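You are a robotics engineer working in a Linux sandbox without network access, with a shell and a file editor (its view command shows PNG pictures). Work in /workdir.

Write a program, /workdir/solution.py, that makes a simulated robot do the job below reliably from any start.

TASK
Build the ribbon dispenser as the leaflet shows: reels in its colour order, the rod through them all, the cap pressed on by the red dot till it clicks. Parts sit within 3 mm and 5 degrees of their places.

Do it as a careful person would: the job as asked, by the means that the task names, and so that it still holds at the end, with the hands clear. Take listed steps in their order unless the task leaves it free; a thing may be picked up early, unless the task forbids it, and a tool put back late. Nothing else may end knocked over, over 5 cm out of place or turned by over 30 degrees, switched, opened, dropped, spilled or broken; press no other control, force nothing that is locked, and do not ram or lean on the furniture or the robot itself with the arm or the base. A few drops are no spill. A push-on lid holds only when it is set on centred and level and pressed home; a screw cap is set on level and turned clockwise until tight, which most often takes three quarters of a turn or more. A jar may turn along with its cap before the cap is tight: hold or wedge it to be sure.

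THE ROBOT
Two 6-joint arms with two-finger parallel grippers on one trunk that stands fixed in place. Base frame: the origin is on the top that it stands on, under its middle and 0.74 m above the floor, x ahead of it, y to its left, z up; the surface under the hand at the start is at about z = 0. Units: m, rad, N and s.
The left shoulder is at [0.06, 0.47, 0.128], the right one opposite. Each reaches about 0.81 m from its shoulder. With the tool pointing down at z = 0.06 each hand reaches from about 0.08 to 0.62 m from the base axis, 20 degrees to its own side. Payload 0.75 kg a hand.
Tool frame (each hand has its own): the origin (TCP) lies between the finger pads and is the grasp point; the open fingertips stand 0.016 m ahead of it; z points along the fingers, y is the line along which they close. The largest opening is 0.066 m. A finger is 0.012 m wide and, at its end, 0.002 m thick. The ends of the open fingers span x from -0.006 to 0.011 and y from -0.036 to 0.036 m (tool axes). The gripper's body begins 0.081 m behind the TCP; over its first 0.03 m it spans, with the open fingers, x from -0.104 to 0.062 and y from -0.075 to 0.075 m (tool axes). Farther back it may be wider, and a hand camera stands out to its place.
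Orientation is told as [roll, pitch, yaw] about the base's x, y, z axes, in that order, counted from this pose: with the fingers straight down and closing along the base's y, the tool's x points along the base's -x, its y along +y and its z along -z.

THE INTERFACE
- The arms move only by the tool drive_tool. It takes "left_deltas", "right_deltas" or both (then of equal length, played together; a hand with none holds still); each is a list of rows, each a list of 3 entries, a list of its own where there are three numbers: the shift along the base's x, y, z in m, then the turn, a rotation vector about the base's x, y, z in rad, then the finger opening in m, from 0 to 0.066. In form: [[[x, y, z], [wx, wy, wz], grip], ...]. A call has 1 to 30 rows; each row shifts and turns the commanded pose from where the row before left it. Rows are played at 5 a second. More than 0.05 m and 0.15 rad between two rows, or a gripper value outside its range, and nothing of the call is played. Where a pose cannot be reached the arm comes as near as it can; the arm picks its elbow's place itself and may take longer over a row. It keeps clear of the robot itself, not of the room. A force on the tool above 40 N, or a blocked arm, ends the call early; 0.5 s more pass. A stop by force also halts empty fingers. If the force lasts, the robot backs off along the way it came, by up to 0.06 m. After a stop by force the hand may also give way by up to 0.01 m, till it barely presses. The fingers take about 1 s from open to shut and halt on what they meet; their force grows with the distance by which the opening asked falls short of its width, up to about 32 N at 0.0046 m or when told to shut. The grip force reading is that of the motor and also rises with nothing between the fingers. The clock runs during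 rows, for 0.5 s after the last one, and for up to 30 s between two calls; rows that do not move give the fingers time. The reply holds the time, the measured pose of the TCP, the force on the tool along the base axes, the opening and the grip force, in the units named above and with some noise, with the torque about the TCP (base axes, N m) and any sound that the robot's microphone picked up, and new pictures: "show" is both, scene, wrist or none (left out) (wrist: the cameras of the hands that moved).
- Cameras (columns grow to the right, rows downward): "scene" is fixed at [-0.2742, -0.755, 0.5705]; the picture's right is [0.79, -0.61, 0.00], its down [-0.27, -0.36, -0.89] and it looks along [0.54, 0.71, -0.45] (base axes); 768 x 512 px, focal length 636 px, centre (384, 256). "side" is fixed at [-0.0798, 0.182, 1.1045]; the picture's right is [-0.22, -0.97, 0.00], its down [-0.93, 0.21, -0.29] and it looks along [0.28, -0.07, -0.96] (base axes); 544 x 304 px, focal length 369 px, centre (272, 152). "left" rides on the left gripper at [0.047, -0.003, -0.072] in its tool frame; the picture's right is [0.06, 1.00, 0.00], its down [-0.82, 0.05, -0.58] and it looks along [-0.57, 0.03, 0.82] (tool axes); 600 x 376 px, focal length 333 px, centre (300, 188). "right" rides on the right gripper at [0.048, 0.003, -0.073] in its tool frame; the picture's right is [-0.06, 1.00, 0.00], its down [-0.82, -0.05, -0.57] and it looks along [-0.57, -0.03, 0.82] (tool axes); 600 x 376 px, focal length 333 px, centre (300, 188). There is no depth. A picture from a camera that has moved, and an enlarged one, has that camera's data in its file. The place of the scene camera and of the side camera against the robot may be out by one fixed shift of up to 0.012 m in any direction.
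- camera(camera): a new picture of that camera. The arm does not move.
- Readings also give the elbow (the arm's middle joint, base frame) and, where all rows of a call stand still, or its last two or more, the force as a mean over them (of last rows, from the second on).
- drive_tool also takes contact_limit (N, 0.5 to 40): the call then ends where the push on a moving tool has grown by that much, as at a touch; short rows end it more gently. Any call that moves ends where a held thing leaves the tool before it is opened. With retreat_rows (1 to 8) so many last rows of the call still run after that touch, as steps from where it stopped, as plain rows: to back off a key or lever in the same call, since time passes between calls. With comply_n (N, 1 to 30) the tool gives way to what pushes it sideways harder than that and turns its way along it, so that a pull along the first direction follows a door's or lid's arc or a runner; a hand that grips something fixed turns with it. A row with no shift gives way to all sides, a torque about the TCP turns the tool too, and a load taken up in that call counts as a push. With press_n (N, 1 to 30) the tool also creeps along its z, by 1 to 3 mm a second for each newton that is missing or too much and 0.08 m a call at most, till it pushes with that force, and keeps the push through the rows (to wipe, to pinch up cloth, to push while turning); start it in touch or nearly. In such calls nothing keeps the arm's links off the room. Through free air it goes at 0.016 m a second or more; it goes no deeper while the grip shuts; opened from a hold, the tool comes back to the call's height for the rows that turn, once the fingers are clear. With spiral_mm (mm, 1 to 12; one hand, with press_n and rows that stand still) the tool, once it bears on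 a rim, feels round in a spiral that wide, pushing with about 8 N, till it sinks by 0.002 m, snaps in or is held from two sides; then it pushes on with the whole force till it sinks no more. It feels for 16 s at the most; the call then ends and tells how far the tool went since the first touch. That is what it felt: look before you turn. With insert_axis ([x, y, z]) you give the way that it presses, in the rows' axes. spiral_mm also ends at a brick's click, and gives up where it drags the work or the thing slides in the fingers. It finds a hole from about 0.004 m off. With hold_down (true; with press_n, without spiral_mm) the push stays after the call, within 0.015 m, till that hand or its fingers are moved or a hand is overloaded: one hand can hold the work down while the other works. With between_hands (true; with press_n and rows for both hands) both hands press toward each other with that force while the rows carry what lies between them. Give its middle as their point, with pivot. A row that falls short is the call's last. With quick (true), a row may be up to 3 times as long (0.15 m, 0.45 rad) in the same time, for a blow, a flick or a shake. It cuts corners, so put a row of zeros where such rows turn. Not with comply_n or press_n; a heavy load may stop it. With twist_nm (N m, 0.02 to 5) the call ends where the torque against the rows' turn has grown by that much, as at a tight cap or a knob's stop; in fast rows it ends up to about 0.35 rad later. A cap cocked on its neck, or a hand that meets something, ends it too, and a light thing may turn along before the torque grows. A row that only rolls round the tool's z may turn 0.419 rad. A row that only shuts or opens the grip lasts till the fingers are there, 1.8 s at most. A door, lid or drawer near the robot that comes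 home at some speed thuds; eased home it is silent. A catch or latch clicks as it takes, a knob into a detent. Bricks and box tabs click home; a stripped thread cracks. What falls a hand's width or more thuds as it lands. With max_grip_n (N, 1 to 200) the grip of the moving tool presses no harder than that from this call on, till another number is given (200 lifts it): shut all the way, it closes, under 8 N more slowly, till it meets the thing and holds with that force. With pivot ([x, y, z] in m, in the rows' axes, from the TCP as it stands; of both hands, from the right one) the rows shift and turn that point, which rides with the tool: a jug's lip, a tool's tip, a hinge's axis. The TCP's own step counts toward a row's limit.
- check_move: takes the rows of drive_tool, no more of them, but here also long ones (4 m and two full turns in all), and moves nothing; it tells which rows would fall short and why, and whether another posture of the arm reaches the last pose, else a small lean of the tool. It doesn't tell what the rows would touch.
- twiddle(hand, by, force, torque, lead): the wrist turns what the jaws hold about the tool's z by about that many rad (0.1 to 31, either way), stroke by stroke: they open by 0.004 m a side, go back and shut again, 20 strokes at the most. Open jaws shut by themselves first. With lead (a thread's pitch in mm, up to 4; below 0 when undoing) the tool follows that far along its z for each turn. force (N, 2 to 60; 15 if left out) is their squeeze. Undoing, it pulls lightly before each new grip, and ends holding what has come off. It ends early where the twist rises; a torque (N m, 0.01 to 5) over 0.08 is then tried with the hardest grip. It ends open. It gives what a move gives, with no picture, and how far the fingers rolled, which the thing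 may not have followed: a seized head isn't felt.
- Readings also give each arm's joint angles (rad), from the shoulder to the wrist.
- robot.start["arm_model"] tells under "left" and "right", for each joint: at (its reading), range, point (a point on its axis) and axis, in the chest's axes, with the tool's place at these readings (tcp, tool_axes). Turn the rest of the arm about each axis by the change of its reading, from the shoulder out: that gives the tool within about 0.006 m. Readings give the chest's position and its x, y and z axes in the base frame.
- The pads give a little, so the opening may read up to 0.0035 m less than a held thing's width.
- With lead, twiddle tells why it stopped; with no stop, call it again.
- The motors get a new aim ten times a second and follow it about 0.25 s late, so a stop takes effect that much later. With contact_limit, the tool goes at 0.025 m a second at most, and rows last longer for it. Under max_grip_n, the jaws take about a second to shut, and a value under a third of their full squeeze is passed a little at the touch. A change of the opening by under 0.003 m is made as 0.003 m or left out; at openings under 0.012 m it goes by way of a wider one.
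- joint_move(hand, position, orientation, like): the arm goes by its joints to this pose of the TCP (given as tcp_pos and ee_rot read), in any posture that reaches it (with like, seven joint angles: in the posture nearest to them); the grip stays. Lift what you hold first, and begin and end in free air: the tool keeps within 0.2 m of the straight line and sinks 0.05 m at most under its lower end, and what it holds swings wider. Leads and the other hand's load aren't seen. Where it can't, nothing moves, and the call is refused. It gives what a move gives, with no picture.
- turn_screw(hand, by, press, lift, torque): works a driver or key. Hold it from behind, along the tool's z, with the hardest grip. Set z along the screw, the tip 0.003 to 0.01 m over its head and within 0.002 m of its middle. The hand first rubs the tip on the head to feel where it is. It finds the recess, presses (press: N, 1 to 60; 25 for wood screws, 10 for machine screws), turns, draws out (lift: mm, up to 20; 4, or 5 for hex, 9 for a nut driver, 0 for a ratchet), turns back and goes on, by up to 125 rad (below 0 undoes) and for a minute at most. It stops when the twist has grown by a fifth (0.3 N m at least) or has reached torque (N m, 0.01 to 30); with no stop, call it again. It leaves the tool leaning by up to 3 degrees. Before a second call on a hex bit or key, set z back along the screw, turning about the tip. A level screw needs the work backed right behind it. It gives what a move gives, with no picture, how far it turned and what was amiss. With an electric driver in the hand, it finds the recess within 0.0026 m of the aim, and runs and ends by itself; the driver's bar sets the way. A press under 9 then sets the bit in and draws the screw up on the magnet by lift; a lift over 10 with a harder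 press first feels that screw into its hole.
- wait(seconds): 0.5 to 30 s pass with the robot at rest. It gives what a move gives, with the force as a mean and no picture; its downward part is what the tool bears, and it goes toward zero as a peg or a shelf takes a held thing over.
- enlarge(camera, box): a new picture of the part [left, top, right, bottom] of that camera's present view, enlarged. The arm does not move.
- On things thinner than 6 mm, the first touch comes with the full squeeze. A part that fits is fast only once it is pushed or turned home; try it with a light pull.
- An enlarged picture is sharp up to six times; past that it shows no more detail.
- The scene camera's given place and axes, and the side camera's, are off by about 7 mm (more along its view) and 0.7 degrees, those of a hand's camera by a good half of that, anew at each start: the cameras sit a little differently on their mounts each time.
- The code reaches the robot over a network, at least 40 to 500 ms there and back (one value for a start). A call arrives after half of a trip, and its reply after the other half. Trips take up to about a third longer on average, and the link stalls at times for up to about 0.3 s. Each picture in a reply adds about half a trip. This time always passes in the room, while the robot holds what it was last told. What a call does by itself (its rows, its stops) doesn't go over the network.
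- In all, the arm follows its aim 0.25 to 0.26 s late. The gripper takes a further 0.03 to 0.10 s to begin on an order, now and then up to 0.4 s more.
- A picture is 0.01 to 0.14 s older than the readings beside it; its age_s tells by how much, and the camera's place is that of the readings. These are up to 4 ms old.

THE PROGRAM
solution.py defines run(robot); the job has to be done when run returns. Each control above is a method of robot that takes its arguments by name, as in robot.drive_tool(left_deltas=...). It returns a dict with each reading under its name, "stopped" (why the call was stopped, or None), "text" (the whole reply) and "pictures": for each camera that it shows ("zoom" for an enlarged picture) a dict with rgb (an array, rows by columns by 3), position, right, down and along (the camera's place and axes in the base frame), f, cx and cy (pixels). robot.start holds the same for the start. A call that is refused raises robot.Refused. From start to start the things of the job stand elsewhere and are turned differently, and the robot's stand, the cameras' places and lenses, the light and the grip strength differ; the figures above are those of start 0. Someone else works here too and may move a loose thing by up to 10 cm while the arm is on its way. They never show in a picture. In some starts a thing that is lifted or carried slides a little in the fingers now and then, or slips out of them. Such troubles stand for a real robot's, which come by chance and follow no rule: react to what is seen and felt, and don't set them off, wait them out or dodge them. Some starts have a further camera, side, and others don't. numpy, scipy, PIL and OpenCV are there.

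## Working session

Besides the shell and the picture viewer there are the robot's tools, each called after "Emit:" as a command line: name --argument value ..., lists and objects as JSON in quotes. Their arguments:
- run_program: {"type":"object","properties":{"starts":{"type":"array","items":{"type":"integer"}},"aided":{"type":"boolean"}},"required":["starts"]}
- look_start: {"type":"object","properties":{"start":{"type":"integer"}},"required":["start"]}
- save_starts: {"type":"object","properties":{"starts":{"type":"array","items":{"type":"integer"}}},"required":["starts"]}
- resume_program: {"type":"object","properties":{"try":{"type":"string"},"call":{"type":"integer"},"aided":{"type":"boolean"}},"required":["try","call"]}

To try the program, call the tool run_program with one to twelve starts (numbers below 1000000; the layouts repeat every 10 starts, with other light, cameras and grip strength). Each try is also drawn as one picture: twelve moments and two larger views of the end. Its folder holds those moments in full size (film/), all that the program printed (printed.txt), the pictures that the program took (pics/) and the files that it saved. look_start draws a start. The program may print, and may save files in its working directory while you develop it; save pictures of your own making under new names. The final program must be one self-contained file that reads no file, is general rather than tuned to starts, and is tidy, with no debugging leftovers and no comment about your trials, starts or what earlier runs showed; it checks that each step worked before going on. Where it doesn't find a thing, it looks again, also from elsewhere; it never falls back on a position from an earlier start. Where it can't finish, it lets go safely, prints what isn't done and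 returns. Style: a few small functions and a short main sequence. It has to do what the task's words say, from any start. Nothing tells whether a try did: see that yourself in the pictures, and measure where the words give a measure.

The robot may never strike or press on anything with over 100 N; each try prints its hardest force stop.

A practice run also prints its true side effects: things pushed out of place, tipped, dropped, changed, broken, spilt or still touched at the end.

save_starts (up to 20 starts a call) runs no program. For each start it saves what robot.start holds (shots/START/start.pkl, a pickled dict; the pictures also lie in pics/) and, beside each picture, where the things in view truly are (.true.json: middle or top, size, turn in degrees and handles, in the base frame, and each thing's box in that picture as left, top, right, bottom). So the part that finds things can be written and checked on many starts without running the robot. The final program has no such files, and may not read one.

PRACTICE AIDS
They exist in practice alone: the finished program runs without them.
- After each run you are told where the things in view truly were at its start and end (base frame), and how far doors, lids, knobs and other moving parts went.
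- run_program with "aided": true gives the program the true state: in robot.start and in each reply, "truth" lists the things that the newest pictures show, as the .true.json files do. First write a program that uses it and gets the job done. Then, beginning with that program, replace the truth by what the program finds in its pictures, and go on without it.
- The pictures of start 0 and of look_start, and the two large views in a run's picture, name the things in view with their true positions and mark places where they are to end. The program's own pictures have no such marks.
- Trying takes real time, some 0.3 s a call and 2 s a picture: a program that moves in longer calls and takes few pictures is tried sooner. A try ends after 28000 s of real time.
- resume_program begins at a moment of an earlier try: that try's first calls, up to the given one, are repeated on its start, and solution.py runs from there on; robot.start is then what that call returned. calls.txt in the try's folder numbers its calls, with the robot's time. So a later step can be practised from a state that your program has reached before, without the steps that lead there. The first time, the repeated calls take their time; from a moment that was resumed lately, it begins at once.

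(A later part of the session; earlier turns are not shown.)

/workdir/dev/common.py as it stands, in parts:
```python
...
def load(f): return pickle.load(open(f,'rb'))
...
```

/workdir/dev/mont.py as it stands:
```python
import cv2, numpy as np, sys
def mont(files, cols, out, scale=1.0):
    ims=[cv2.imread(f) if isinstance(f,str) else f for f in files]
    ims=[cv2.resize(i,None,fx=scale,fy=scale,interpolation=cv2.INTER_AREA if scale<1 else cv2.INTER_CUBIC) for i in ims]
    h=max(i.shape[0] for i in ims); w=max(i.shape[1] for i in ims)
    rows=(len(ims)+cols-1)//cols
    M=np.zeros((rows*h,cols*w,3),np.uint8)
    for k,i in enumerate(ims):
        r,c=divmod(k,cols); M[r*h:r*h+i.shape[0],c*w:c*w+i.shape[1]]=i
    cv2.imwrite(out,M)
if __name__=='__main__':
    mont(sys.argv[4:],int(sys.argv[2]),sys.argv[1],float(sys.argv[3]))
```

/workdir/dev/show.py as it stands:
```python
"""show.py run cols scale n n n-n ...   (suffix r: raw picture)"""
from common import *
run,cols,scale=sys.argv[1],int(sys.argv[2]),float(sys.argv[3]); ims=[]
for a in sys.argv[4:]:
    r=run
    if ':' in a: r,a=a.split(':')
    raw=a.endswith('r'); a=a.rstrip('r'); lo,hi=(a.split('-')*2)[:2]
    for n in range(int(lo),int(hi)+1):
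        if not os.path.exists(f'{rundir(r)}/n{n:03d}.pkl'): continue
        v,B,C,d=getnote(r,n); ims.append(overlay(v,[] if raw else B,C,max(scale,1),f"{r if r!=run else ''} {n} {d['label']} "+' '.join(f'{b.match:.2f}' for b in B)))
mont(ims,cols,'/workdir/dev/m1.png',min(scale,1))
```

```bash
cd /workdir/dev; for s in 31 38 33; do echo == $s; grep "] press\|heard\|entered cap\|TROUBLE cap\|placed cap" ../runs/021_start$s/log.txt | cut -c1-330 | sed -E "s/\{'stopped': '.*one'/STOP/"; done;  for s in 30 32 35 37 39 46; do echo == $s; grep "] press\|heard\|entered cap\|TROUBLE cap\|placed cap" ../runs/021_start$s/log.txt | tail -5| cut -c1-200; done
```

```text
== 31
[c364 t652 p56] entered cap [ 6.07  0.86 -0.44 -0.2   0.84  0.42] in hand [  -0.67   -0.03   13.11 -177.29   -0.39   29.85]
[c365 t654 p56] press [-0.16  0.38 -0.72 -0.13  0.11 -0.25] [ 5.73  1.18 -0.15 -0.1   0.96  0.38] [-5.83 -2.09 -2.91] [ 3.38 -1.06 -0.1 ]
[c366 t655 p56] press [ 0.14 -0.03  0.71 -0.62  0.15 -0.28] [ 5.01  0.82  0.03 -0.09  1.07  0.14] [-10.86  -3.4   -1.72] [ 4.79 -0.78  0.  ]
[c367 t656 p56] press [ 0.93  0.3   1.21 -0.51  0.15 -0.24] [3.8  1.39 0.78 0.2  0.96 0.15] [-12.46  -3.08  -0.82] [ 9.22 -4.36 -0.11]
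[c368 t658 p56] press [ 0.93  0.9   0.08 -0.24  0.28 -0.41] [ 3.18  0.77 -0.58 -0.04  0.9   0.64] [-15.26  -3.43   0.07] [10.69 -6.59 -0.51]
[c369 t659 p56] press [ 1.13  1.28 -0.65 -0.14  0.45 -0.54] [ 3.22  0.68 -0.77 -0.08  0.78  0.66] [-23.01  -5.71   2.86] [14.   -6.05  0.19]
[c370 t660 p56] press [ 1.12  1.29 -0.87 -0.14  0.57 -0.54] [ 3.24  0.73 -0.98 -0.23  0.51  0.04] [-24.19  -4.89   3.46] [17.18 -6.91  2.99]
[c371 t661 p56] press [ 1.3   1.19 -1.29 -0.14  0.74 -0.59] [ 3.21  0.62 -0.84 -0.37  0.52  0.61] [-29.4   -5.01   6.35] [19.39 -6.65  1.1 ]
[c372 t662 p56] press [ 1.4   1.13 -1.6  -0.14  0.74 -0.48] [ 3.11  0.71 -0.84 -0.52  0.5   0.26] [-28.82  -6.02   7.95] [19.63 -3.77  6.51]
[c373 t663 p56] press [ 3.84  1.36 -2.93 -0.07  0.29 -0.23] [ 2.84  0.74 -1.05 -0.51  0.44  0.14] [-20.15  -2.47   6.17] [23.21 -5.23  6.5 ]
[c374 t664 p56] press [ 3.76  0.77 -3.7  -0.24  0.22 -0.41] [ 2.36  0.78 -0.95 -0.35  0.4   0.6 ] [-22.98  -4.11   4.16] [23.2  -5.34  8.4 ]
[c375 t666 p56] press [ 4.86  0.99 -4.71 -0.35  0.33 -0.28] [ 1.23  0.71 -1.07 -0.31  0.52  0.58] [-27.98  -4.31   0.66] [25.72 -4.28  8.01]
[c376 t667 p56] press [ 4.62  1.16 -4.68 -0.35  0.74 -0.16] [-0.5   1.47 -0.7   0.07  0.97  0.83] [-29.37  -3.68  -0.74] [18.87 -1.36  7.31]
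[c377 t668 p56] press [ 5.72  0.67 -3.94 -0.4   0.56 -0.36] [-0.73  1.33 -1.2  -0.09  1.01  0.6 ] [-25.66  -2.96   2.16] [24.51 -5.26  6.91]
[c378 t669 p56] press [ 6.03  0.66 -3.72 -0.4   0.45 -0.36] [-1.17  1.04 -1.4  -0.27  0.86  0.28] [-28.97  -3.89  -0.54] [26.3  -5.58  5.21]
[c379 t670 p56] press [ 6.32  0.83 -3.44 -0.52  0.67 -0.4 ] [-1.68  0.79 -1.55  0.02  0.5  -0.05] [-33.76  -3.3   -0.94] [28.31 -5.11  2.81]
[c380 t672 p56] press [ 6.42  1.07 -3.34 -0.57  0.67 -0.25] [-2.65  0.73 -1.66  0.03  0.44  0.  ] [-30.98  -4.26   0.45] [28.29 -6.21  2.41]
[c381 t673 p56] press [ 7.12  1.56 -3.04 -0.24  0.57 -0.41] [-4.85  0.27 -1.72 -0.25  0.62  0.85] [-29.64  -2.08   1.16] [26.77 -7.87  0.4 ]
[c382 t674 p56] press [ 7.32  1.87 -3.04 -0.07  0.57 -0.45] [-5.11  0.42 -1.7  -0.5   0.48  0.66] [-36.48  -4.06  -1.45] [30.39 -6.53  0.01]
[c383 t675 p56] press [ 7.81  2.18 -2.96 -0.06  0.64 -0.1 ] [-5.2   0.63 -1.4  -0.5   0.48  0.66] [-31.82  -0.65   1.27] [28.99 -6.41  1.51]
[c384 t676 p56] press [ 8.1   0.95 -2.63 -0.22  0.46 -0.11] [-6.36  1.08 -1.23 -0.4   0.72  0.33] [-31.46  -2.95  -0.14] [29.43 -4.23  3.81]
[c385 t677 p56]   << drive_tool STOP, 'heard': 'snap', 'stopped in row 2 (left hand)': 'the force on the tool passed its limit at 40 N (the readings are from aft
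[c385 t677 p56] TROUBLE cap a move was cut short: stopped in row 2 (left hand): the force on the tool passed its limit at 40 N (the readings are from after the stop); the commanded pose is now the measured one
[c389 t684 p56]   << drive_tool {'heard': 'pop'}
[c396 t696 p57] placed cap False [0. 0. 0. 0. 0. 0.]
[c399 t700 p57] placed cap False [ 0.  0.  0. -0. -0. -0.]
[c399 t700 p57] TROUBLE cap the cap is not in its place
== 38
[c339 t574 p95] entered cap [ 8.15  0.27 -0.53  0.06  0.18  0.33] in hand [ -1.08  -0.02  13.68 177.22   0.09 -29.91]
[c340 t576 p95] press [-0.62 -0.07 -0.79 -0.02 -0.26 -0.02] [ 7.54  0.45 -0.32 -0.01  0.29 -0.28] [-4.    0.46 -0.9 ] [ 7.36 -4.04 -0.21]
[c341 t578 p95] press [-0.39 -0.   -0.59 -0.03 -0.26  0.09] [5.86 1.15 1.6  0.15 0.36 0.3 ] [-9.07  0.34  0.99] [ 9.2  -7.05 -1.13]
[c342 t579 p95] press [ 0.71 -0.12 -0.65 -0.02 -0.37 -0.02] [5.28 0.46 1.4  0.1  0.35 0.32] [-9.99 -0.46 -1.11] [ 6.68 -4.3   0.88]
[c343 t580 p95] press [ 1.51 -0.23 -0.76 -0.02 -0.37 -0.08] [ 4.56  0.46 -0.3   0.1   0.29  0.32] [-15.48  -0.19   3.98] [ 7.87 -4.9   1.88]
[c344 t581 p95] press [ 2.21 -0.38 -1.06  0.09 -0.37 -0.27] [ 3.65 -0.08 -0.82  0.27  0.08  0.37] [-19.97  -0.05   8.28] [10.35 -5.29  1.98]
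[c345 t582 p95] press [ 2.39 -0.5  -1.25  0.09 -0.14 -0.15] [ 3.66  0.26 -0.94  0.39 -0.09  0.22] [-25.26  -0.22   9.67] [12.97 -5.1   1.29]
[c346 t583 p95] press [ 2.29 -0.44 -1.26 -0.01 -0.14 -0.19] [ 3.49  0.52 -0.83  0.03 -0.34  0.47] [-24.99  -0.8   10.47] [13.78 -6.85  2.58]
[c347 t584 p95] press [ 2.37 -0.54 -1.47  0.    0.15 -0.18] [ 3.44  0.74 -0.93  0.03 -0.34  0.47] [-33.27   0.26  13.97] [16.93 -6.99  2.38]
[c348 t585 p95]   << drive_tool STOP, 'heard': 'snap', 'stopped in row 2 (left hand)': 'the force on the tool passed its limit at 40 N (the readings are from aft
[c348 t585 p95] TROUBLE cap a move was cut short: stopped in row 2 (left hand): the force on the tool passed its limit at 40 N (the readings are from after the stop); the commanded pose is now the measured one
[c358 t601 p95] placed cap True [ 0.2   0.56 -0.26 -0.12  0.29  0.14]
== 33
[c397 t710 p57] entered cap [ 7.16 -1.58 -0.32  0.08 -0.09  0.07] in hand [  0.44   0.    12.49 177.26   0.54 -30.98]
[c398 t712 p57] press [ 0.73 -0.48 -0.87 -0.82 -0.16 -0.04] [ 6.97 -1.74 -0.02 -0.03 -0.08 -0.12] [-6.57  0.71 -1.5 ] [ 2.91 -2.25 -3.59]
[c399 t713 p57] press [ 0.88 -0.42 -0.75 -0.93 -0.16 -0.07] [ 6.22 -1.39  0.2  -0.08  0.04  0.01] [-6.98  0.36 -0.1 ] [ 3.53 -5.02 -2.58]
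[c400 t714 p57] press [ 1.81 -0.78  0.76 -0.82  0.35  0.11] [ 5.16 -1.51  0.91  0.02  0.04 -0.02] [-13.1    3.08  -1.01] [ 4.61 -6.   -1.88]
[c401 t716 p57] press [ 2.1  -1.33 -0.05 -1.03  0.47  0.16] [ 4.3  -1.59  0.79  0.22 -0.26  0.19] [-11.63   1.8    2.49] [ 5.86 -3.49 -0.09]
[c402 t717 p57] press [ 2.11 -1.49 -0.47 -1.19  0.59  0.39] [ 4.47 -0.82  0.58  0.44 -0.33  0.34] [-14.49   1.23   4.79] [ 7.87 -7.06  1.93]
[c403 t718 p57] press [ 2.57 -1.64 -1.18 -0.99  0.48  0.46] [ 4.65 -0.46  0.68  0.44 -0.33  0.23] [-13.77  -0.24   7.5 ] [ 9.57 -3.66  1.31]
[c404 t719 p57] press [ 2.66 -1.46 -1.49 -0.94  0.48  0.48] [ 4.6  -0.62 -0.41  0.09 -0.37 -0.23] [-20.44   2.1    9.39] [12.3  -6.48  1.33]
[c405 t720 p57] press [ 2.74 -1.51 -1.59 -0.94  0.48  0.48] [ 4.65 -0.13 -0.39  0.34 -0.16  0.26] [-25.04   2.95  10.09] [11.31 -2.63  3.81]
[c406 t721 p57] press [ 2.85 -1.54 -1.69 -1.04  0.54  0.44] [ 4.8  -0.09 -0.6   0.34 -0.21  0.15] [-24.37   1.62  12.29] [14.71 -3.21  2.61]
[c407 t722 p57] press [ 3.03 -1.66 -1.66 -1.04  0.47  0.33] [ 4.88  0.26 -0.59  0.11 -0.2  -0.35] [-27.37   1.67  13.59] [14.71 -2.31  4.71]
[c408 t724 p57] press [ 3.12 -1.7  -1.66 -1.04  0.47  0.33] [ 4.98  0.21 -0.8   0.1  -0.26 -0.46] [-33.32   2.74  13.69] [17.44 -3.35  2.91]
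[c409 t725 p57] TROUBLE cap a move was cut short: stopped in row 2 (left hand): the force on the tool passed its limit at 40 N (the readings are from after the stop); the commanded pose is now the measured one
[c444 t794 p68] entered cap [ 6.18  0.14  0.56 -0.05  0.23 -0.02] in hand [   1.34    0.05   13.5  -175.57   -0.2    38.71]
[c445 t796 p68] press [ 2.   -2.19  2.1  -0.59 -0.01 -0.07] [ 6.19  0.35  0.86 -0.05  0.23 -0.02] [-8.98  3.78 -1.97] [ 2.69 -7.6  -1.73]
[c446 t797 p68] press [ 2.86 -2.11  2.72 -0.47  0.21 -0.16] [ 5.19  0.15  1.17 -0.16  0.24 -0.08] [-12.65   3.43  -2.37] [ 3.21 -5.96 -0.12]
[c447 t798 p68] press [ 3.11 -1.85  2.33 -0.58  0.21 -0.07] [ 5.08  1.15  0.85  0.3  -0.03  0.1 ] [-14.4    2.42   1.93] [ 4.59 -0.93  0.39]
[c448 t800 p68] press [ 3.22 -2.11  1.37 -0.73  0.49 -0.13] [ 5.17  1.08  0.65  0.18 -0.07 -0.14] [-20.8    5.07   3.85] [5.09 1.97 1.4 ]
[c449 t801 p68] press [ 3.3  -2.26  0.92 -0.82  0.71 -0.28] [ 5.14  1.05  0.44  0.4  -0.09  0.05] [-25.31   5.05   5.96] [ 5.94 -0.73  1.79]
[c450 t802 p68] press [ 3.83 -1.32 -0.94 -0.64  0.87 -0.51] [ 5.28  1.05  0.34  0.23 -0.13 -0.16] [-25.23   4.56   5.86] [ 8.55 -4.79  0.27]
[c451 t803 p68] press [ 3.97 -1.3  -1.14 -0.64  0.87 -0.62] [ 5.43  0.95  0.45  0.19 -0.02 -0.14] [-26.15   5.6    7.37] [10.81 -6.53  0.16]
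[c452 t804 p68] press [ 4.23 -1.18 -1.34 -0.54  1.1  -0.36] [ 5.42  0.92  0.45  0.08 -0.01 -0.09] [-29.78   5.57   5.47] [11.23 -2.92  2.07]
[c453 t805 p68] press [ 4.43 -1.24 -1.45 -0.31  1.38 -0.47] [ 5.32  0.95  0.36 -0.02 -0.   -0.22] [-29.89   4.5    3.77] [15.06 -6.38  0.15]
[c454 t806 p68] press [ 4.35 -1.57 -1.75 -0.16  1.28 -0.42] [ 5.52  1.09  0.35  0.02 -0.06 -0.47] [-29.9    5.75   7.87] [17.69 -6.96  0.65]
[c455 t808 p68] press [ 4.81 -1.84 -1.83 -0.2   1.27 -0.66] [ 5.99  0.69 -0.45 -0.18 -0.05 -0.21] [-27.73   1.45  10.66] [18.99 -7.07  2.04]
[c456 t809 p68]   << drive_tool {'heard': 'snap'}
[c456 t809 p68] press [ 6.66 -2.36 -1.61 -0.7   0.76 -0.52] [ 5.96  0.87 -0.45  0.04 -0.07  0.16] [-21.34  -1.64   8.84] [19.54 -3.64  3.15]
[c464 t822 p68] placed cap True [ 1.23 -0.11 -0.09 -0.09 -0.01  0.07]
== 30
[c389 t717 p78] press [ 8.26 -1.12  0.01  0.57  0.66 -0.07] [-4.91  0.35 -1.59  0.16 -0.06  0.24] [-30.44  -0.92   5.54] [32.67 -2.54  0.93]
[c390 t719 p78] press [ 8.72 -1.71  0.22  0.52  0.6  -0.2 ] [-5.14  0.29 -1.38  0.2  -0.29  0.21] [-32.86  -4.14   3.83] [34.08 -2.6   0.23]
[c391 t720 p78]   << drive_tool {'heard': 'snap'}
[c391 t720 p78] press [10.54 -2.04  0.19  0.57  0.38 -0.18] [-7.22 -0.31 -1.    0.1  -0.22  0.18] [-31.25  -4.09   3.93] [26.54 -0.3   3.65]
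[c398 t732 p79] placed cap True [-1.33  0.45 -1.25 -0.19  0.8  -0.38]
== 32
[c390 t692 p62] press [ 2.16 -0.29 -0.69  0.28  0.42 -0.04] [ 3.07  0.02 -1.26  0.14  3.55  0.25] [-20.2   -7.16   4.06] [19.88 -0.47  6.23]
[c391 t693 p62] press [ 1.85  0.03 -1.    0.38  0.42 -0.06] [ 2.82  0.23 -1.26  0.13  3.44  0.37] [-22.71  -8.86   3.65] [21.76  0.2   9.03]
[c392 t694 p62]   << drive_tool {'heard': 'snap'}
[c392 t694 p62] press [ 1.8   0.15 -1.03  0.39  0.54  0.  ] [ 1.78  0.24 -1.36  0.14  3.44  0.26] [-23.18  -8.69   3.75] [25.52  1.23 10.44]
[c400 t708 p62] placed cap True [ 0.48  0.19 -0.7  -0.06  0.14 -0.35]
== 35
[c405 t716 p92] press [ 3.19 -1.57 -1.34 -0.15  0.51  0.39] [ 5.42  0.94  0.39 -0.08 -0.25  0.03] [-22.72   3.41   4.03] [10.62 -0.35  3.28]
[c406 t717 p92] press [ 3.25 -1.43 -1.43 -0.08  0.45  0.53] [ 5.53  0.98  0.1  -0.15 -0.19 -0.13] [-21.77   2.47   4.63] [11.22 -0.14  2.58]
[c407 t718 p92]   << drive_tool {'heard': 'snap'}
[c407 t718 p92] press [ 3.49 -1.23 -1.53 -0.09  0.45  0.53] [ 4.96  0.73  0.05 -0.2   0.04  0.16] [-26.06   5.24   2.44] [13.46 -0.12  1.58]
[c415 t731 p93] placed cap True [ 0.45  0.67  0.2  -0.12  0.54  0.66]
== 37
[c444 t724 p107] press [ 3.59  0.8   2.72  0.9   0.79 -0.43] [ 5.71  1.15 -0.41 -0.61 -1.03 -0.03] [-22.99  -2.54   8.56] [18.89 -8.    0.4 ]
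[c445 t725 p107] press [ 3.48  0.71  2.51  0.89  0.79 -0.43] [ 5.63  1.26 -0.41 -0.61 -1.03 -0.03] [-27.74  -3.48   7.99] [15.56 -5.59  0.94]
[c446 t726 p107]   << drive_tool {'heard': 'snap'}
[c446 t726 p107] press [ 3.55  0.72  1.98  0.69  0.79 -0.5 ] [ 4.81  1.4  -0.22 -0.67 -0.87  0.14] [-24.37  -1.48   9.58] [14.59 -5.39  3.15]
[c454 t739 p107] placed cap True [-0.25  0.65 -1.26  0.05 -0.04 -0.16]
== 39
[c370 t618 p66] press [ 2.29  2.44  0.28 -0.8   0.93 -0.18] [ 4.1   0.34 -0.41 -0.14  0.26 -0.04] [-13.89  -2.96   3.18] [17.4 -0.1  0.8]
[c371 t619 p66] press [ 2.31  2.25  0.14 -0.79  1.   -0.12] [ 4.08  0.34 -0.42 -0.14 -0.09 -0.06] [-13.56   0.27   4.7 ] [20.81 -1.73  0.09]
[c372 t620 p66]   << drive_tool {'heard': 'snap'}
[c372 t620 p66] press [ 2.54  2.13  0.02 -0.8   1.01 -0.  ] [ 3.27  0.04 -0.42 -0.14  0.14  0.18] [-17.01  -1.27   3.69] [16.67 -0.07  3.1 ]
[c379 t632 p66] placed cap True [ 0.41  0.67 -0.59 -0.02  0.42 -0.54]
== 46
[c456 t747 p109] press [ 2.2   0.09 -0.6  -0.26  0.67 -0.16] [ 3.58  0.34 -0.5   0.12 -0.58 -0.02] [-19.56  -3.14   6.34] [18.04 -4.36  0.93]
[c457 t748 p109] press [ 2.17  0.2  -0.75 -0.13  0.78 -0.12] [ 3.38  0.34 -0.6   0.12 -0.58  0.1 ] [-24.79  -4.47   7.32] [11.77 -0.59  7.33]
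[c458 t749 p109]   << drive_tool {'heard': 'snap'}
[c458 t749 p109] press [ 2.31  0.26 -0.79 -0.25  0.66 -0.27] [ 2.46  0.33 -0.51 -0.18 -0.12  0.26] [-20.57  -2.35  13.24] [13.56 -1.61  5.63]
[c465 t760 p110] placed cap True [ 0.53  0.41 -0.35 -0.08  0.55  0.2 ]
```

```bash
cd /workdir/dev; sed -n '383,397p' ../runs/021_start31/calls.txt; python3 - <<'E'
from common import *
M=load('/workdir/runs/021_start31/moves.pkl')
for m in M:
    if 360<m['call']<397: print(m['side'],m['call'],'goal',m['goal'][:3,3],'at',m['at'][:3,3],'f',m['force'],m['kw'])
E
python3 show.py 021_start31 2 1 141 142 143r 145r; ls ../runs/021_start31/film
```

```text
383 675.0 s drive_tool
384 676.2 s drive_tool
385 677.3 s drive_tool
386 678.7 s drive_tool
387 680.1 s drive_tool
388 681.8 s drive_tool
389 684.2 s drive_tool
390 686.0 s drive_tool
391 688.6 s drive_tool
392 690.8 s drive_tool
393 692.6 s drive_tool
394 694.4 s drive_tool
395 696.1 s drive_tool
396 696.3 s camera
397 698.7 s drive_tool
right 361 goal [ 186.71 -211.44   59.69] at [ 186.23 -210.88   59.72] f [-2.3 -1.2 -4.6] {'pace': 12}
right 363 goal [ 186.58 -200.46   59.65] at [ 187.06 -199.9    59.48] f [-1.   0.5 -0.4] {'pace': 3, 'free': False}
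right 389 goal [ 190.5  -205.4   111.85] at [ 195.73 -198.8   105.84] f [ 0.3 -0.2 -2.4] {'pace': 15, 'free': False}
left 391 goal [186.94  20.3  104.12] at [192.12  13.41 107.89] f [ 0.7 -1.5 -1.6] {'pace': 15, 'free': False}
right 392 goal [ 186.99 -216.58  135.  ] at [ 193.39 -210.52  130.16] f [-1.3 -3.9 -2.1] {}
right 393 goal [ 186.99 -216.58  126.16] at [ 192.57 -211.99  126.93] f [-1.7 -1.8 -0.6] {'pace': 25}
right 394 goal [ 186.99 -216.58  126.16] at [ 191.81 -213.38  127.22] f [-1.4 -3.  -1.1] {}
right 395 goal [ 186.99 -216.58  126.16] at [ 188.75 -215.05  126.35] f [-0.1 -3.6 -3. ] {}
00_0s.png
01_40s.png
02_65s.png
03_102s.png
04_129s.png
05_187s.png
06_233s.png
07_320s.png
08_397s.png
09_545s.png
10_644s.png
11_723s.png
```

View /workdir/dev/m1.png

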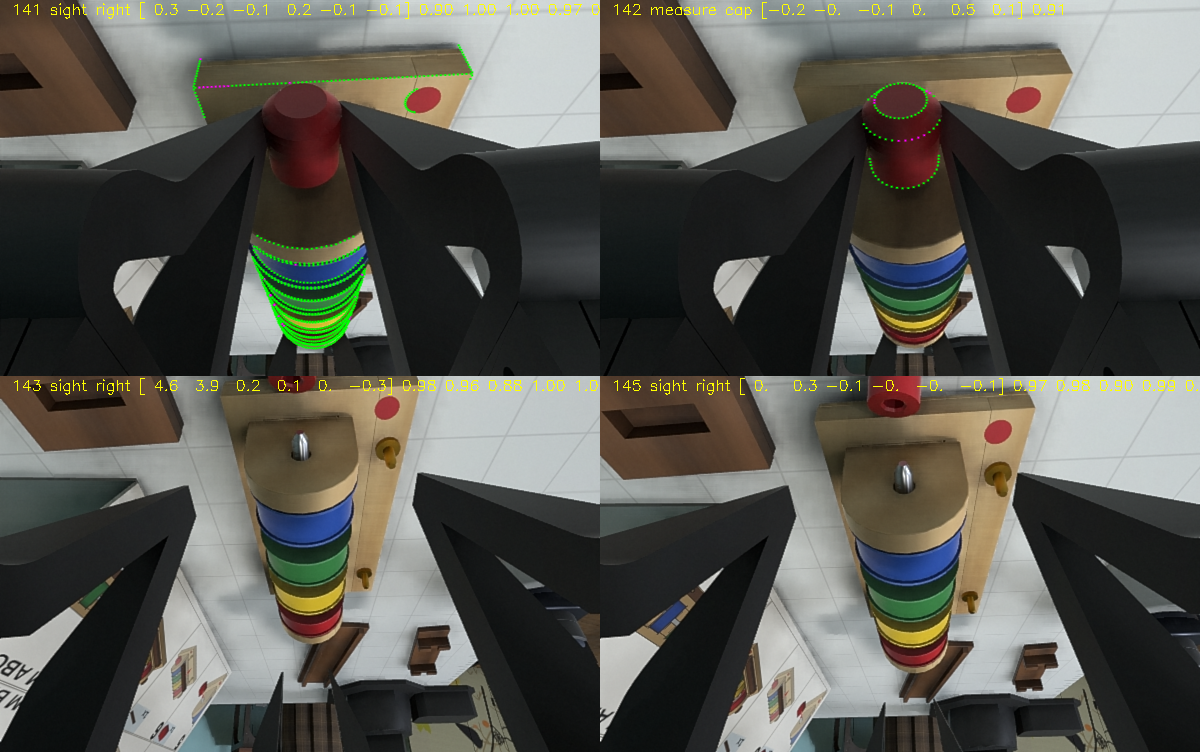

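```bash
cd /workdir/dev; for s in 46 35; do echo == $s; awk '/pick rod/{f=1} f{print} /pick cap/{exit}' ../runs/021_start$s/log.txt | grep -v "learn\|whole\|hold (" | sed -E "s/\['BASE.*//; s/\['ROD /ROD /" | cut -c1-170; done
```

```text
== 46
[c300 t446 p32] #92 pick rod [-3.1  2.5 -3.   0.8 -0.7 -0.6] z 22.1 ROD 0.99/127 [-1.8 -0.6  0.1  0.1  0.  -0. ]']
[c305 t454 p32] grip 6.8 [-0.07  0.18  0.46 -0.02  0.08  0.16]
[c312 t469 p32] helper right 210 [294.04  -9.81 205.  ]
[c315 t474 p32] #93 sight right [ 0.6 -0.7  1.2 -0.2 -0.4  0. ] 
[c316 t474 p32] #94 sight left [ 0.8 -1.1 -1.2 -0.3  0.1 -0.2] 
[c316 t474 p33] #95 measure rod [ 1.2 -0.2  2.5 -0.2  0.5  0.2] ROD 0.96/162 [ 1.2 -0.2  2.5 -0.2  0.5  0.2]']
[c316 t474 p33] #96 measure rod [ 1.2 -0.2  2.5 -0.2  0.5  0.2] ROD 0.96/162 [ 1.2 -0.2  2.5 -0.2  0.5  0.2]']
[c316 t474 p33]    truth reel rod est-true [-3.32 -0.08  1.14] yaw 0.0 tilt 90 est pitch -0.6
[c320 t482 p33] #97 sight right [-0.7  0.9  0.6  0.3 -0.1  0.2] 
[c321 t482 p33] #98 sight left [ 0.9  0.1  0.3 -0.2  0.   0.1] 
[c321 t482 p33] #99 measure rod [-0.5 -0.  -0.4 -0.2 -0.2  0. ] ROD 0.97/159 [-0.5 -0.  -0.4 -0.2 -0.2  0. ]']
[c321 t482 p33] #100 measure rod [-0.5 -0.  -0.4 -0.2 -0.2  0. ] ROD 0.97/159 [-0.5 -0.  -0.4 -0.2 -0.2  0. ]']
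[c321 t482 p33]    truth reel rod est-true [-3.1   0.12  1.08] yaw -6.0 tilt 89 est pitch 0.63
[c321 t482 p33] line up rod [-222.    0.    0.] [-0.81  1.33 -0.66 -0.1  -0.27 -0.53] in hand [  50.54   -0.21   -9.52   -0.45 -164.63   -0.61]
[c327 t492 p34] #101 sight right [-0.5 -0.2 -1.3  0.1 -0.2 -0.1] 
[c328 t492 p34] #102 sight left [ 0.4 -0.   1.   0.   0.2  0.1] 
[c328 t492 p34] #103 measure rod [-0.6  0.  -0.6 -0.1 -0.4 -0. ] ROD 0.96/147 [-0.6  0.  -0.6 -0.1 -0.4 -0. ]']
[c328 t492 p34] #104 measure rod [-0.6  0.  -0.6 -0.1 -0.4 -0. ] ROD 0.96/147 [-0.6  0.  -0.6 -0.1 -0.4 -0. ]']
[c328 t492 p34]    truth reel rod est-true [-2.63  0.97  1.25] yaw -4.0 tilt 89 est pitch 0.74
[c328 t492 p34] line up rod [-190.    0.    0.] [-0.66 -0.21 -0.84 -0.55 -0.38 -0.1 ] in hand [  51.28   -0.18   -9.06   -0.46 -164.98   -0.81]
[c329 t496 p34] enter rod [-177.74   -0.08   -0.45    0.35    0.13   -0.4 ] [-0.4 -0.4 -1.4]
[c330 t496 p34] #105 sight right [-0.2 -0.  -1.4 -0.1 -0.2 -0.1] 
[c331 t496 p34] #106 sight left [ 0.7  0.2  0.9 -0.1  0.1 -0.1] 
[c331 t496 p34]    truth reel rod est-true [-2.69  0.91  1.02] yaw -4.0 tilt 89 est pitch 0.23
[c331 t496 p34] entered rod [-178.16   -0.86    0.2     0.51    0.18   -0.29] in hand [  51.28   -0.18   -9.06   -0.46 -164.98   -0.81]
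[c332 t499 p34] slide -155.7 [-155.46    0.2    -0.89    0.29   -0.02   -0.46] [-2.4 -0.5 -4. ]
[c333 t499 p35] #107 sight right [-0.6 -0.3 -1.3  0.  -0.2  0. ] 
[c334 t499 p35] #108 sight left [ 0.3  0.2  1.5  0.2  0.1 -0.3] 
[c334 t499 p35]    truth reel rod est-true [-3.46  0.12  0.38] yaw -7.0 tilt 88 est pitch 0.43
[c334 t499 p35] slid -155.7 [-155.13   -0.42   -1.44    0.15   -0.05   -0.25]
[c335 t503 p35] slide -133.24 [-133.19   -0.91   -1.2     0.12    0.03   -0.11] [-1.6  3.6 -1.7]
[c336 t503 p35] #109 sight right [-0.2 -0.2 -1.7 -0.2 -0.1  0.2] 
[c337 t503 p35] #110 sight left [ 0.2 -0.6  0.8  0.1  0.2 -0.7] 
[c337 t503 p35]    truth reel rod est-true [-3.42  0.08  0.67] yaw -7.0 tilt 88 est pitch 0.35
[c337 t503 p35] slid -133.24 [-133.46   -2.06   -1.      0.25   -0.12    0.38]
[c338 t506 p35] slide -110.79 [-108.55   -0.04   -0.59    0.11   -0.16   -0.28] [-0.1 -2.  -1.1]
[c339 t506 p36] #111 sight right [-0.1  0.5 -1.1 -0.1 -0.3  0.8] 
[c340 t506 p36] #112 sight left [ 0.4  1.   0.6 -0.   0.5  0.4] 
[c340 t506 p36]    truth reel rod est-true [-3.19  0.06  0.23] yaw -9.0 tilt 88 est pitch 0.39
[c340 t506 p36] slid -110.79 [-108.76    2.21   -1.08    0.29   -0.42   -1.41]
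[c341 t510 p36] slide -88.33 [-88.48  -0.38  -1.23   0.22  -0.27  -0.09] [-1.7  1.8 -0.1]
[c342 t510 p36] #113 sight right [-0.2 -0.8 -0.7  0.1 -0.5 -0.4] 
[c343 t510 p37] #114 sight left [-0.8  0.4 -0.5 -0.1 -0.  -0.4] 
[c343 t510 p37]    truth reel rod est-true [-3.32 -0.48 -0.1 ] yaw -14.0 tilt 86 est pitch 0.23
[c343 t510 p37] slid -88.33 [-87.16  -2.16   1.36   0.18   0.22   0.67]
[c344 t514 p37] slide -65.88 [-63.45   0.05   1.39   0.04  -0.26   0.07] [-1.8 -0.4  9.8]
[c345 t514 p45] #115 sight right [ 2.6  0.5  1.6  0.4  1.2 -0.1] 
[c346 t514 p45] #116 sight left [-2.9 -0.5  0.7 -0.6 -0.9  0.3] 
[c346 t514 p45]    truth reel rod est-true [-3.39 -0.55 -2.22] yaw -26.0 tilt 83 est pitch 0.7
[c346 t514 p45] slid -65.88 [-63.12   0.42  -1.66   0.27  -0.51  -0.13]
[c351 t530 p54] #117 sight right [ 1.2  0.1 -2.7  0.7 -0.8  0.3] 
[c352 t530 p54] #118 sight left [ 0.4  0.2  1.7 -0.4  0.7 -0.2] 
[c352 t530 p55] #119 measure rod [ 0.6  0.1 -3.6  0.1 -3.3 -0.1] ROD 0.89/191 [ 0.6  0.1 -3.6  0.1 -3.3 -0.1]']
[c352 t530 p55] #120 measure rod [ 0.6  0.1 -3.6  0.1 -3.3 -0.1] ROD 0.89/191 [ 0.6  0.1 -3.6  0.1 -3.3 -0.1]']
[c352 t530 p55] rod [-62.44   0.55  -5.21   0.34  -3.83  -0.25]
[c356 t549 p55] grip 18.4 [-0.04  0.49  0.26  0.23 -0.21  0.17]
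[c357 t551 p55] slide -47.72 [-49.31   0.54  -1.53  -0.02   0.3    0.17] [-1.4  5.6 -3.8]
[c358 t551 p63] #121 sight right [11.1  0.2 -1.6 -0.3  2.  -0.9] 
[c359 t551 p63] #122 sight left [-1.2  0.2 -0.7  0.   0.8  0.4] 
[c359 t551 p63]    truth reel rod est-true [-3.57 -2.12 -5.85] yaw -12.0 tilt 87 est pitch -0.05
[c359 t551 p63] slid -47.72 [-61.5   -1.19  -6.33   0.26  -2.46   0.61]
[c359 t551 p63] TROUBLE rod the rod is stuck
[c366 t569 p71] #123 sight right [ 1.1 -0.9  3.8  0.4 -2.3  0.3] 
[c367 t569 p71] #124 sight left [ 0.   0.4 -2.2 -0.2 -0.  -0. ] 
[c367 t569 p72] #125 measure rod [-2.9  1.   0.3  0.1 -1.1 -0.1] ROD 0.89/200 [-2.9  1.   0.3  0.1 -1.1 -0.1]']
[c367 t569 p72] #126 measure rod [-2.9  1.   0.3  0.1 -1.1 -0.1] ROD 0.89/200 [-2.9  1.   0.3  0.1 -1.1 -0.1]']
[c367 t569 p72] rod [-63.65  -0.18  -5.35   0.46  -3.54   0.36]
[c371 t587 p72] grip 18.4 [-0.78  0.95  0.16 -0.24 -0.34 -0.36]
[c372 t589 p72] slide -48.32 [-49.51   1.18  -1.35   0.34   0.51   0.25] [-0.6  5.6 -0.7]
[c373 t589 p80] #127 sight right [11.5  0.1  2.1  0.2  0.3 -0.3] 
[c374 t589 p80] #128 sight left [ 1.   0.2 -0.3 -0.1 -0.4 -1.2] 
[c374 t589 p80]    truth reel rod est-true [-4.21 -1.33 -5.27] yaw -12.0 tilt 88 est pitch -0.63
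[c374 t589 p80] slid -48.32 [-62.17  -3.05  -2.82   0.24   0.62   1.8 ]
[c374 t589 p80] TROUBLE rod the rod is stuck
[c380 t606 p89] #129 sight right [-1.3  0.4  0.2  0.2 -0.1  1.4] 
[c381 t606 p90] #130 sight left [ 0.5 -0.4 -1.9 -0.2  0.  -0.2] 
[c381 t606 p91] #131 measure rod [-0.5  3.8 -1.7 -0.  -1.4 -1.8] ROD 0.64/200 [-0.5  3.8 -1.7 -0.1  0.6 -1.8]']
[c381 t606 p91] #132 measure rod [-0.5  3.8 -1.7 -0.  -1.4 -1.8] ROD 0.64/200 [-0.5  3.8 -1.7 -0.1  0.6 -1.8]']
[c381 t606 p91] TROUBLE rod the rod is not where it was left
[c388 t628 p100] #133 sight right [-0.2 -0.   0.6  0.2 -0.   0.1] 
[c389 t628 p100] #134 sight left [ 0.9  1.7  0.3 -0.3  0.1  0.1] 
[c389 t628 p102] #135 measure rod [-0.7  4.  -1.8  0.2 -3.4 -2.6] ROD 0.80/199 [ 5.2  4.  -2.   0.1 -1.4 -2.6]']
[c389 t628 p102] #136 measure rod [-0.7  4.  -1.8  0.2 -3.4 -2.6] ROD 0.80/199 [ 5.2  4.  -2.   0.1 -1.4 -2.6]']
[c389 t628 p102] rod [-62.43   1.26  -3.89   0.44  -2.71  -0.84]
[c395 t651 p102] grip 18.4 [ 0.85 -0.13  0.71  0.05 -0.06  0.05]
[c396 t653 p102] slide -47.71 [-48.     0.54  -0.83   0.34   0.22  -0.02] [-1.7  4.1 -1.9]
[c397 t653 p102] #137 sight right [ 0.2 -1.3 -1.6  0.2 -0.3  0.1] 
[c398 t653 p102] #138 sight left [-0.8  1.   0.4  0.   0.7 -0.4] 
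[c398 t653 p102]    truth reel rod est-true [-2.73 -3.34 -0.41] yaw 0.0 tilt 90 est pitch -0.24
[c398 t653 p102] slid -47.71 [-47.69   0.19  -0.62   0.11  -0.16   0.31]
[c399 t656 p102] slide -33.0 [-32.86  -1.04  -0.09  -0.07  -0.09  -0.04] [-1.8  0.5 -0.2]
[c400 t656 p103] #139 sight right [ 0.8 -1.1 -0.6 -0.  -0.7  0.5] 
[c401 t656 p103] #140 sight left [ 0.7  0.9  0.8  0.2  0.2 -0.1] 
[c401 t656 p103]    truth reel rod est-true [-2.41 -3.24 -0.05] yaw 0.0 tilt 90 est pitch -0.3
[c401 t656 p103] slid -33.0 [-33.94  -0.11   0.52  -0.23   0.36  -0.35]
[c403 t659 p103] #141 sight right [-0.7 -0.9 -0.9 -0.2 -0.3  0.1] 
[c404 t659 p104] #142 sight left [ 0.9  1.3  0.9 -0.1  0.3  0. ] 
[c404 t659 p104]    truth reel rod est-true [-3.13 -2.93 -0.23] yaw 0.0 tilt 90 est pitch -0.08
[c404 t659 p104] line up rod [-30.   0.   0.] [-0.5   0.27  0.04  0.39  0.13 -0.06] in hand [ -14.94    0.14    4.43   -0.08 -159.94    0.06]
[c405 t663 p104] enter rod [-17.85  -0.24   0.31  -0.05  -0.2   -0.09] [-1.4  0.7  1.2]
[c406 t663 p104] #143 sight right [-0.8 -1.2 -1.   0.1 -0.1 -0.2] 
[c407 t663 p104] #144 sight left [ 0.1  0.8  0.4 -0.2  0.8 -0.4] 
[c407 t663 p104]    truth reel rod est-true [-2.53 -2.63  0.57] yaw -1.0 tilt 89 est pitch 0.28
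[c407 t663 p104] entered rod [-17.88  -0.95  -0.53   0.03  -0.95   0.49] in hand [ -14.94    0.14    4.43   -0.08 -159.94    0.06]
[c408 t667 p104] slide -0.5 [ 0.02  0.04 -0.09 -0.01 -0.1   0.13] [ 0.  -1.   2.1]
[c409 t667 p105] #145 sight right [-0.1 -0.6 -0.3  0.3 -0.9  0.4] 
[c410 t667 p105] #146 sight left [ 0.3  0.9  0.6 -0.4  0.7 -0.2] 
[c410 t667 p105]    truth reel rod est-true [-3.02 -3.57 -0.37] yaw 1.0 tilt 90 est pitch -0.56
[c410 t667 p105] slid -0.5 [ 0.01 -0.04 -0.22  0.14  0.05 -0.12]
[c413 t674 p106] #147 cap ['CAP 0.94/28 [-0.   0.  -0.1 -0.   0.1 -0.2]']
[c419 t685 p106] #148 pick cap [ 1.9  0.6 -0.2 -0.1 -0.3 -1.1] z 19.5 ['CAP 0.97/80 [ 1.9  0.6 -0.2 -0.1 -0.3 -1.1]']
== 35
[c237 t412 p23] #84 pick rod [-2.6  1.4 -1.4  0.5  0.4 -0.3] z 23.3 ROD 0.96/122 [-0.9 -0.6 -0.1 -0.1  0.1  0. ]']
[c242 t420 p23] grip 6.8 [-0.63 -0.02 -0.11 -0.07  0.01  0.05]
[c247 t432 p23] helper right 210 [333.51 -44.24 204.69]
[c250 t437 p23] #85 sight right [-0.8 -0.2 -0.  -0.2 -0.1 -0.3] 
[c251 t437 p24] #86 sight left [ 0.6  0.6  0.1 -0.3  0.4  0.2] 
[c251 t437 p24] #87 measure rod [-0.8  0.2 -0.1 -0.  -0.5 -0.1] ROD 0.94/162 [-0.8  0.2 -0.1 -0.  -0.5 -0.1]']
[c251 t437 p24] #88 measure rod [-0.8  0.2 -0.1 -0.  -0.5 -0.1] ROD 0.94/162 [-0.8  0.2 -0.1 -0.  -0.5 -0.1]']
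[c251 t437 p24]    truth reel rod est-true [-3.99  2.94 -0.07] yaw 28.0 tilt 89 est pitch 1.33
[c254 t442 p24] #89 sight right [-0.4 -0.6 -0.6  0.3 -0.4 -0.2] 
[c255 t442 p24] #90 sight left [ 1.2  1.4  0.8 -0.1 -0.1  0.3] 
[c255 t442 p24] #91 measure rod [-0.7 -0.1  0.6  0.1 -0.2  0. ] ROD 0.91/158 [-0.7 -0.1  0.6  0.1 -0.2  0. ]']
[c255 t442 p24] #92 measure rod [-0.7 -0.1  0.6  0.1 -0.2  0. ] ROD 0.91/158 [-0.7 -0.1  0.6  0.1 -0.2  0. ]']
[c255 t442 p24]    truth reel rod est-true [-4.46  3.5   0.34] yaw 33.0 tilt 90 est pitch 0.17
[c255 t442 p24] line up rod [-222.    0.    0.] [-0.02 -0.22  3.24  0.07  0.14  0.32] in hand [  53.09    0.07   -8.55    0.14 -165.63    0.15]
[c257 t445 p25] #93 sight right [-1.1 -1.2 -0.9  0.1  0.1 -0.3] 
[c258 t445 p25] #94 sight left [ 1.   1.1  0.8  0.1 -0.1  0.1] 
[c258 t445 p27] #95 measure rod [-1.2 -0.   0.3  0.1  0.2  0. ] ROD 0.89/155 [-1.2 -0.   0.3  0.1  0.2  0. ]']
[c258 t445 p27] #96 measure rod [-1.2 -0.   0.3  0.1  0.2  0. ] ROD 0.89/155 [-1.2 -0.   0.3  0.1  0.2  0. ]']
[c258 t445 p27]    truth reel rod est-true [-5.66  4.01  0.84] yaw 33.0 tilt 90 est pitch -0.02
[c258 t445 p27] line up rod [-222.    0.    0.] [-1.16 -1.22  0.51 -0.1   0.24  0.3 ] in hand [  54.2     0.07   -9.17    0.14 -165.39    0.28]
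[c264 t457 p27] #97 sight right [-1.  -1.  -1.3 -0.2  0.1 -0.1] 
[c265 t457 p28] #98 sight left [ 0.8  0.8  1.8 -0.  -0.3  0.2] 
[c265 t457 p28] #99 measure rod [-1.6 -0.  -0.2  0.2 -0.2  0. ] ROD 0.91/148 [-1.6 -0.  -0.2  0.2 -0.2  0. ]']
[c265 t457 p28] #100 measure rod [-1.6 -0.  -0.2  0.2 -0.2  0. ] ROD 0.91/148 [-1.6 -0.  -0.2  0.2 -0.2  0. ]']
[c265 t457 p28]    truth reel rod est-true [-6.98  5.27  0.42] yaw 30.0 tilt 90 est pitch 0.61
[c265 t457 p28] line up rod [-190.    0.    0.] [-0.77  0.91  0.61  0.65 -0.16 -0.27] in hand [  55.79    0.03   -9.34    0.15 -165.62    0.6 ]
[c266 t461 p28] enter rod [-179.12    0.94   -1.36    0.16   -0.06   -0.28] [-1.8  2.7 -3.8]
[c267 t461 p28] #101 sight right [-0.8 -0.7 -1.8  0.   0.3 -0.2] 
[c268 t461 p28] #102 sight left [ 0.7  0.7  1.2  0.  -0.3  0.1] 
[c268 t461 p28]    truth reel rod est-true [-6.87  5.28  0.41] yaw 26.0 tilt 89 est pitch 0.51
[c268 t461 p28] entered rod [-179.11    0.38   -0.93    0.12   -0.07   -0.17] in hand [  55.79    0.03   -9.34    0.15 -165.62    0.6 ]
[c269 t464 p28] slide -157.36 [-157.33    2.4    -1.12    0.1    -0.05   -0.3 ] [ 0.6  4.1 -2.1]
[c270 t464 p29] #103 sight right [-0.7 -0.6 -1.1 -0.   0.3 -0.1] 
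[c271 t464 p29] #104 sight left [-0.1  0.   1.4 -0.3 -0.2 -0.6] 
[c271 t464 p29]    truth reel rod est-true [-6.74  5.7   0.35] yaw 22.0 tilt 88 est pitch 0.48
[c271 t464 p29] slid -157.36 [-156.68   -0.46   -1.84    0.39   -0.15    0.44]
[c272 t467 p29] slide -135.61 [-136.33   -0.27   -1.05   -0.02    0.37    0.09] [-0.6  0.  -1.2]
[c273 t467 p29] #105 sight right [ 0.1 -0.1 -1.5  0.3  0.2  0.6] 
[c274 t467 p29] #106 sight left [ 0.4  0.   1.3  0.  -0.4 -0.3] 
[c274 t467 p29]    truth reel rod est-true [-6.41  5.08  0.53] yaw 23.0 tilt 88 est pitch -0.04
[c274 t467 p29] slid -135.61 [-136.66    1.35   -0.43   -0.32    0.5    -0.25]
[c275 t471 p29] slide -113.86 [-114.44    0.83   -1.28    0.02    0.01   -0.17] [ 0.5  4.9 -0.4]
[c276 t471 p30] #107 sight right [-0.4 -0.1 -1.4 -0.   0.4  0.3] 
[c277 t471 p30] #108 sight left [ 1.   0.2  1.1 -0.1 -0.4 -0.2] 
[c277 t471 p30]    truth reel rod est-true [-7.12  4.88  0.55] yaw 20.0 tilt 87 est pitch 0.45
[c277 t471 p30] slid -113.86 [-114.92    0.97   -0.9     0.14    0.07   -0.28]
[c278 t474 p30] slide -92.11 [-92.44  -0.19  -0.67  -0.    -0.05   0.18] [-0.3  2.3 -2.3]
[c279 t474 p30] #109 sight right [-0.9 -0.1 -1.   0.   0.6  0.1] 
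[c280 t474 p30] #110 sight left [ 0.3 -0.   1.2 -0.2 -0.5  0. ] 
[c280 t474 p30]    truth reel rod est-true [-6.74  4.48  0.14] yaw 20.0 tilt 87 est pitch 0.55
[c280 t474 p30] slid -92.11 [-91.89   0.27  -1.16   0.14  -0.14   0.04]
[c281 t477 p30] slide -70.36 [-70.84  -0.06  -0.43  -0.04  -0.02  -0.03] [-0.6 -2.4  1.3]
[c282 t477 p38] #111 sight right [-0.3  0.1 -1.2  0.3  0.5 -0. ] 
[c283 t477 p38] #112 sight left [-0.3  0.2  0.2 -0.   0.1  0.2] 
[c283 t477 p38]    truth dispenser cheek est-true [-3.06 -2.61  5.88] yaw -58.0 tilt 0 est pitch 0.44
[c283 t477 p38] slid -70.36 [-70.71   0.36  -1.02  -0.33  -0.56  -0.19]
[c288 t494 p48] #113 sight right [ 0.2 -0.3 -0.8 -0.1 -0.2 -0.1] 
[c289 t494 p48] #114 sight left [ 0.6  0.2  0.4 -0.1 -0.   0. ] 
[c289 t494 p49] #115 measure rod [ 4.7  0.  -3.   0.1 -2.1  0.1] ROD 0.87/176 [ 4.7  0.  -3.   0.1 -2.1  0.1]']
[c289 t494 p49] #116 measure rod [ 4.7  0.  -3.   0.1 -2.1  0.1] ROD 0.87/176 [ 4.7  0.  -3.   0.1 -2.1  0.1]']
[c289 t494 p49] rod [-65.98   0.34  -3.98  -0.27  -2.67  -0.09]
[c295 t516 p49] grip 18.4 [-0.34 -0.32  0.28 -0.05  0.07 -0.06]
[c296 t518 p49] slide -49.49 [-50.98  -1.04   0.24  -0.     0.34  -0.34] [-2.6  9.9 -3.1]
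[c297 t518 p58] #117 sight right [ 9.5 -1.5 -0.4  0.1  0.3 -0.2] 
[c298 t518 p58] #118 sight left [-0.5 -1.1 -0.9  0.2  0.8 -0.9] 
[c298 t518 p58]    truth reel rod est-true [-5.43  0.98 -3.53] yaw 27.0 tilt 89 est pitch -0.19
[c298 t518 p58] slid -49.49 [-61.12  -1.05  -1.51  -0.3   -0.81   0.76]
[c298 t518 p58] TROUBLE rod the rod is stuck
[c304 t535 p67] #119 sight right [ 1.8  0.9  3.9  0.1 -1.5  1. ] 
[c305 t535 p67] #120 sight left [-2.2  0.8 -3.1 -0.1  0.5  0.1] 
[c305 t535 p67] #121 measure rod [-1.5  1.7 -2.9  0.1 -0.  -0.8] ROD 0.91/188 [-1.5  1.7 -2.9  0.1 -0.  -0.8]']
[c305 t535 p67] #122 measure rod [-1.5  1.7 -2.9  0.1 -0.  -0.8] ROD 0.91/188 [-1.5  1.7 -2.9  0.1 -0.  -0.8]']
[c305 t535 p67] rod [-61.42   0.68  -3.83  -0.14  -1.15   0.1 ]
[c308 t550 p67] grip 18.4 [ 0.02  0.38  0.25  0.07 -0.14  0.02]
[c309 t552 p67] slide -47.21 [-47.36   1.46  -0.47   0.04   0.14  -0.06] [-0.7  0.5 -0.9]
[c310 t552 p67] #123 sight right [ 2.3 -1.1  3.2 -0.  -0.3 -0.1] 
[c311 t552 p68] #124 sight left [ 5.4  0.9 -1.5 -0.2  0.7 -0.2] 
[c311 t552 p68]    truth red satin reel est-true [-0.14 -3.62 -1.19] yaw -58.0 tilt 0 est pitch -0.12
[c311 t552 p68] slid -47.21 [-55.4    0.77  -3.07   0.25  -0.31   0.23]
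[c311 t552 p68] TROUBLE rod the rod is stuck
[c317 t562 p76] #125 sight right [-5.9 -1.5  0.2  0.1 -0.6  0.1] 
[c318 t562 p76] #126 sight left [-1.3  0.9 -2.   0.   0.2  0.1] 
[c318 t562 p77] #127 measure rod [ 8.   0.7  0.8  0.1 -1.5 -1.1] ROD 0.92/169 [ 2.   0.7  0.7  0.1  0.5 -1.1]']
[c318 t562 p77] #128 measure rod [ 8.   0.7  0.8  0.1 -1.5 -1.1] ROD 0.92/169 [ 2.   0.7  0.7  0.1  0.5 -1.1]']
[c318 t562 p77] rod [-47.2    1.47  -2.13   0.24  -1.77  -0.96]
[c321 t577 p77] grip 18.4 [-0.55 -0.2   0.63 -0.09 -0.16  0.15]
[c322 t579 p77] slide -33.0 [-33.11   0.8   -0.3   -0.24   0.28  -0.06] [ 0.2  3.4 -2.7]
[c323 t579 p77] #129 sight right [ 1.3 -1.6  0.9 -0.2 -0.3 -0.1] 
[c324 t579 p77] #130 sight left [-0.3  2.   0.1 -0.1  0.4  0.1] 
[c324 t579 p77]    truth reel rod est-true [-4.46  0.98 -0.37] yaw 37.0 tilt 91 est pitch -0.25
[c324 t579 p77] slid -33.0 [-34.18   0.28  -1.48  -0.05   0.18  -0.12]
[c328 t585 p78] #131 sight right [ 0.3 -2.  -0.3  0.1 -0.4 -0.1] 
[c329 t585 p78] #132 sight left [-0.1  2.  -0.   0.2  0.2  0.2] 
[c329 t585 p78]    truth reel rod est-true [-5.34  0.28 -0.58] yaw 38.0 tilt 91 est pitch -0.14
[c329 t585 p78] line up rod [-30.   0.   0.] [ 0.11  0.63 -0.18 -0.16  0.28 -0.18] in hand [ -13.53    0.22    4.53   -0.19 -159.84   -0.16]
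[c330 t588 p78] enter rod [-19.09  -0.36   0.44  -0.16  -0.     0.04] [-0.5  4.1 -2.8]
[c331 t588 p78] #133 sight right [ 0.  -1.8  0.2 -0.2 -0.1 -0.2] 
[c332 t588 p79] #134 sight left [-1.   1.8 -0.2  0.2  0.2  0.2] 
[c332 t588 p79]    truth reel rod est-true [-5.3   0.68 -0.53] yaw 37.0 tilt 91 est pitch 0.14
[c332 t588 p79] entered rod [-18.28  -0.39   0.13  -0.18  -0.13   0.02] in hand [ -13.53    0.22    4.53   -0.19 -159.84   -0.16]
[c333 t592 p79] slide -0.5 [ 0.43 -0.84  0.62 -0.23 -0.05  0.27] [-0.3 -3.2 -0.3]
[c334 t592 p79] #135 sight right [ 0.8 -1.9 -0.2 -0.2 -0.3 -0.1] 
[c335 t592 p79] #136 sight left [-0.4  1.5  0.6  0.   0.3  0. ] 
[c335 t592 p79]    truth reel rod est-true [-5.59  0.69 -0.16] yaw 38.0 tilt 91 est pitch 0.06
[c335 t592 p79] slid -0.5 [ 0.08 -0.73  0.25 -0.03 -0.02  0.32]
[c339 t601 p80] #137 cap ['CAP 0.90/37 [ 2.9  0.   0.  -0.  -0.7  0.2]']
[c344 t611 p85] #138 pick cap [-0.6  0.6 -1.7  0.   0.1 91. ] z 18.2 ['CAP 0.97/61 [ 0.6 -4.4 -1.8  0.1  0.   1. ]']
```

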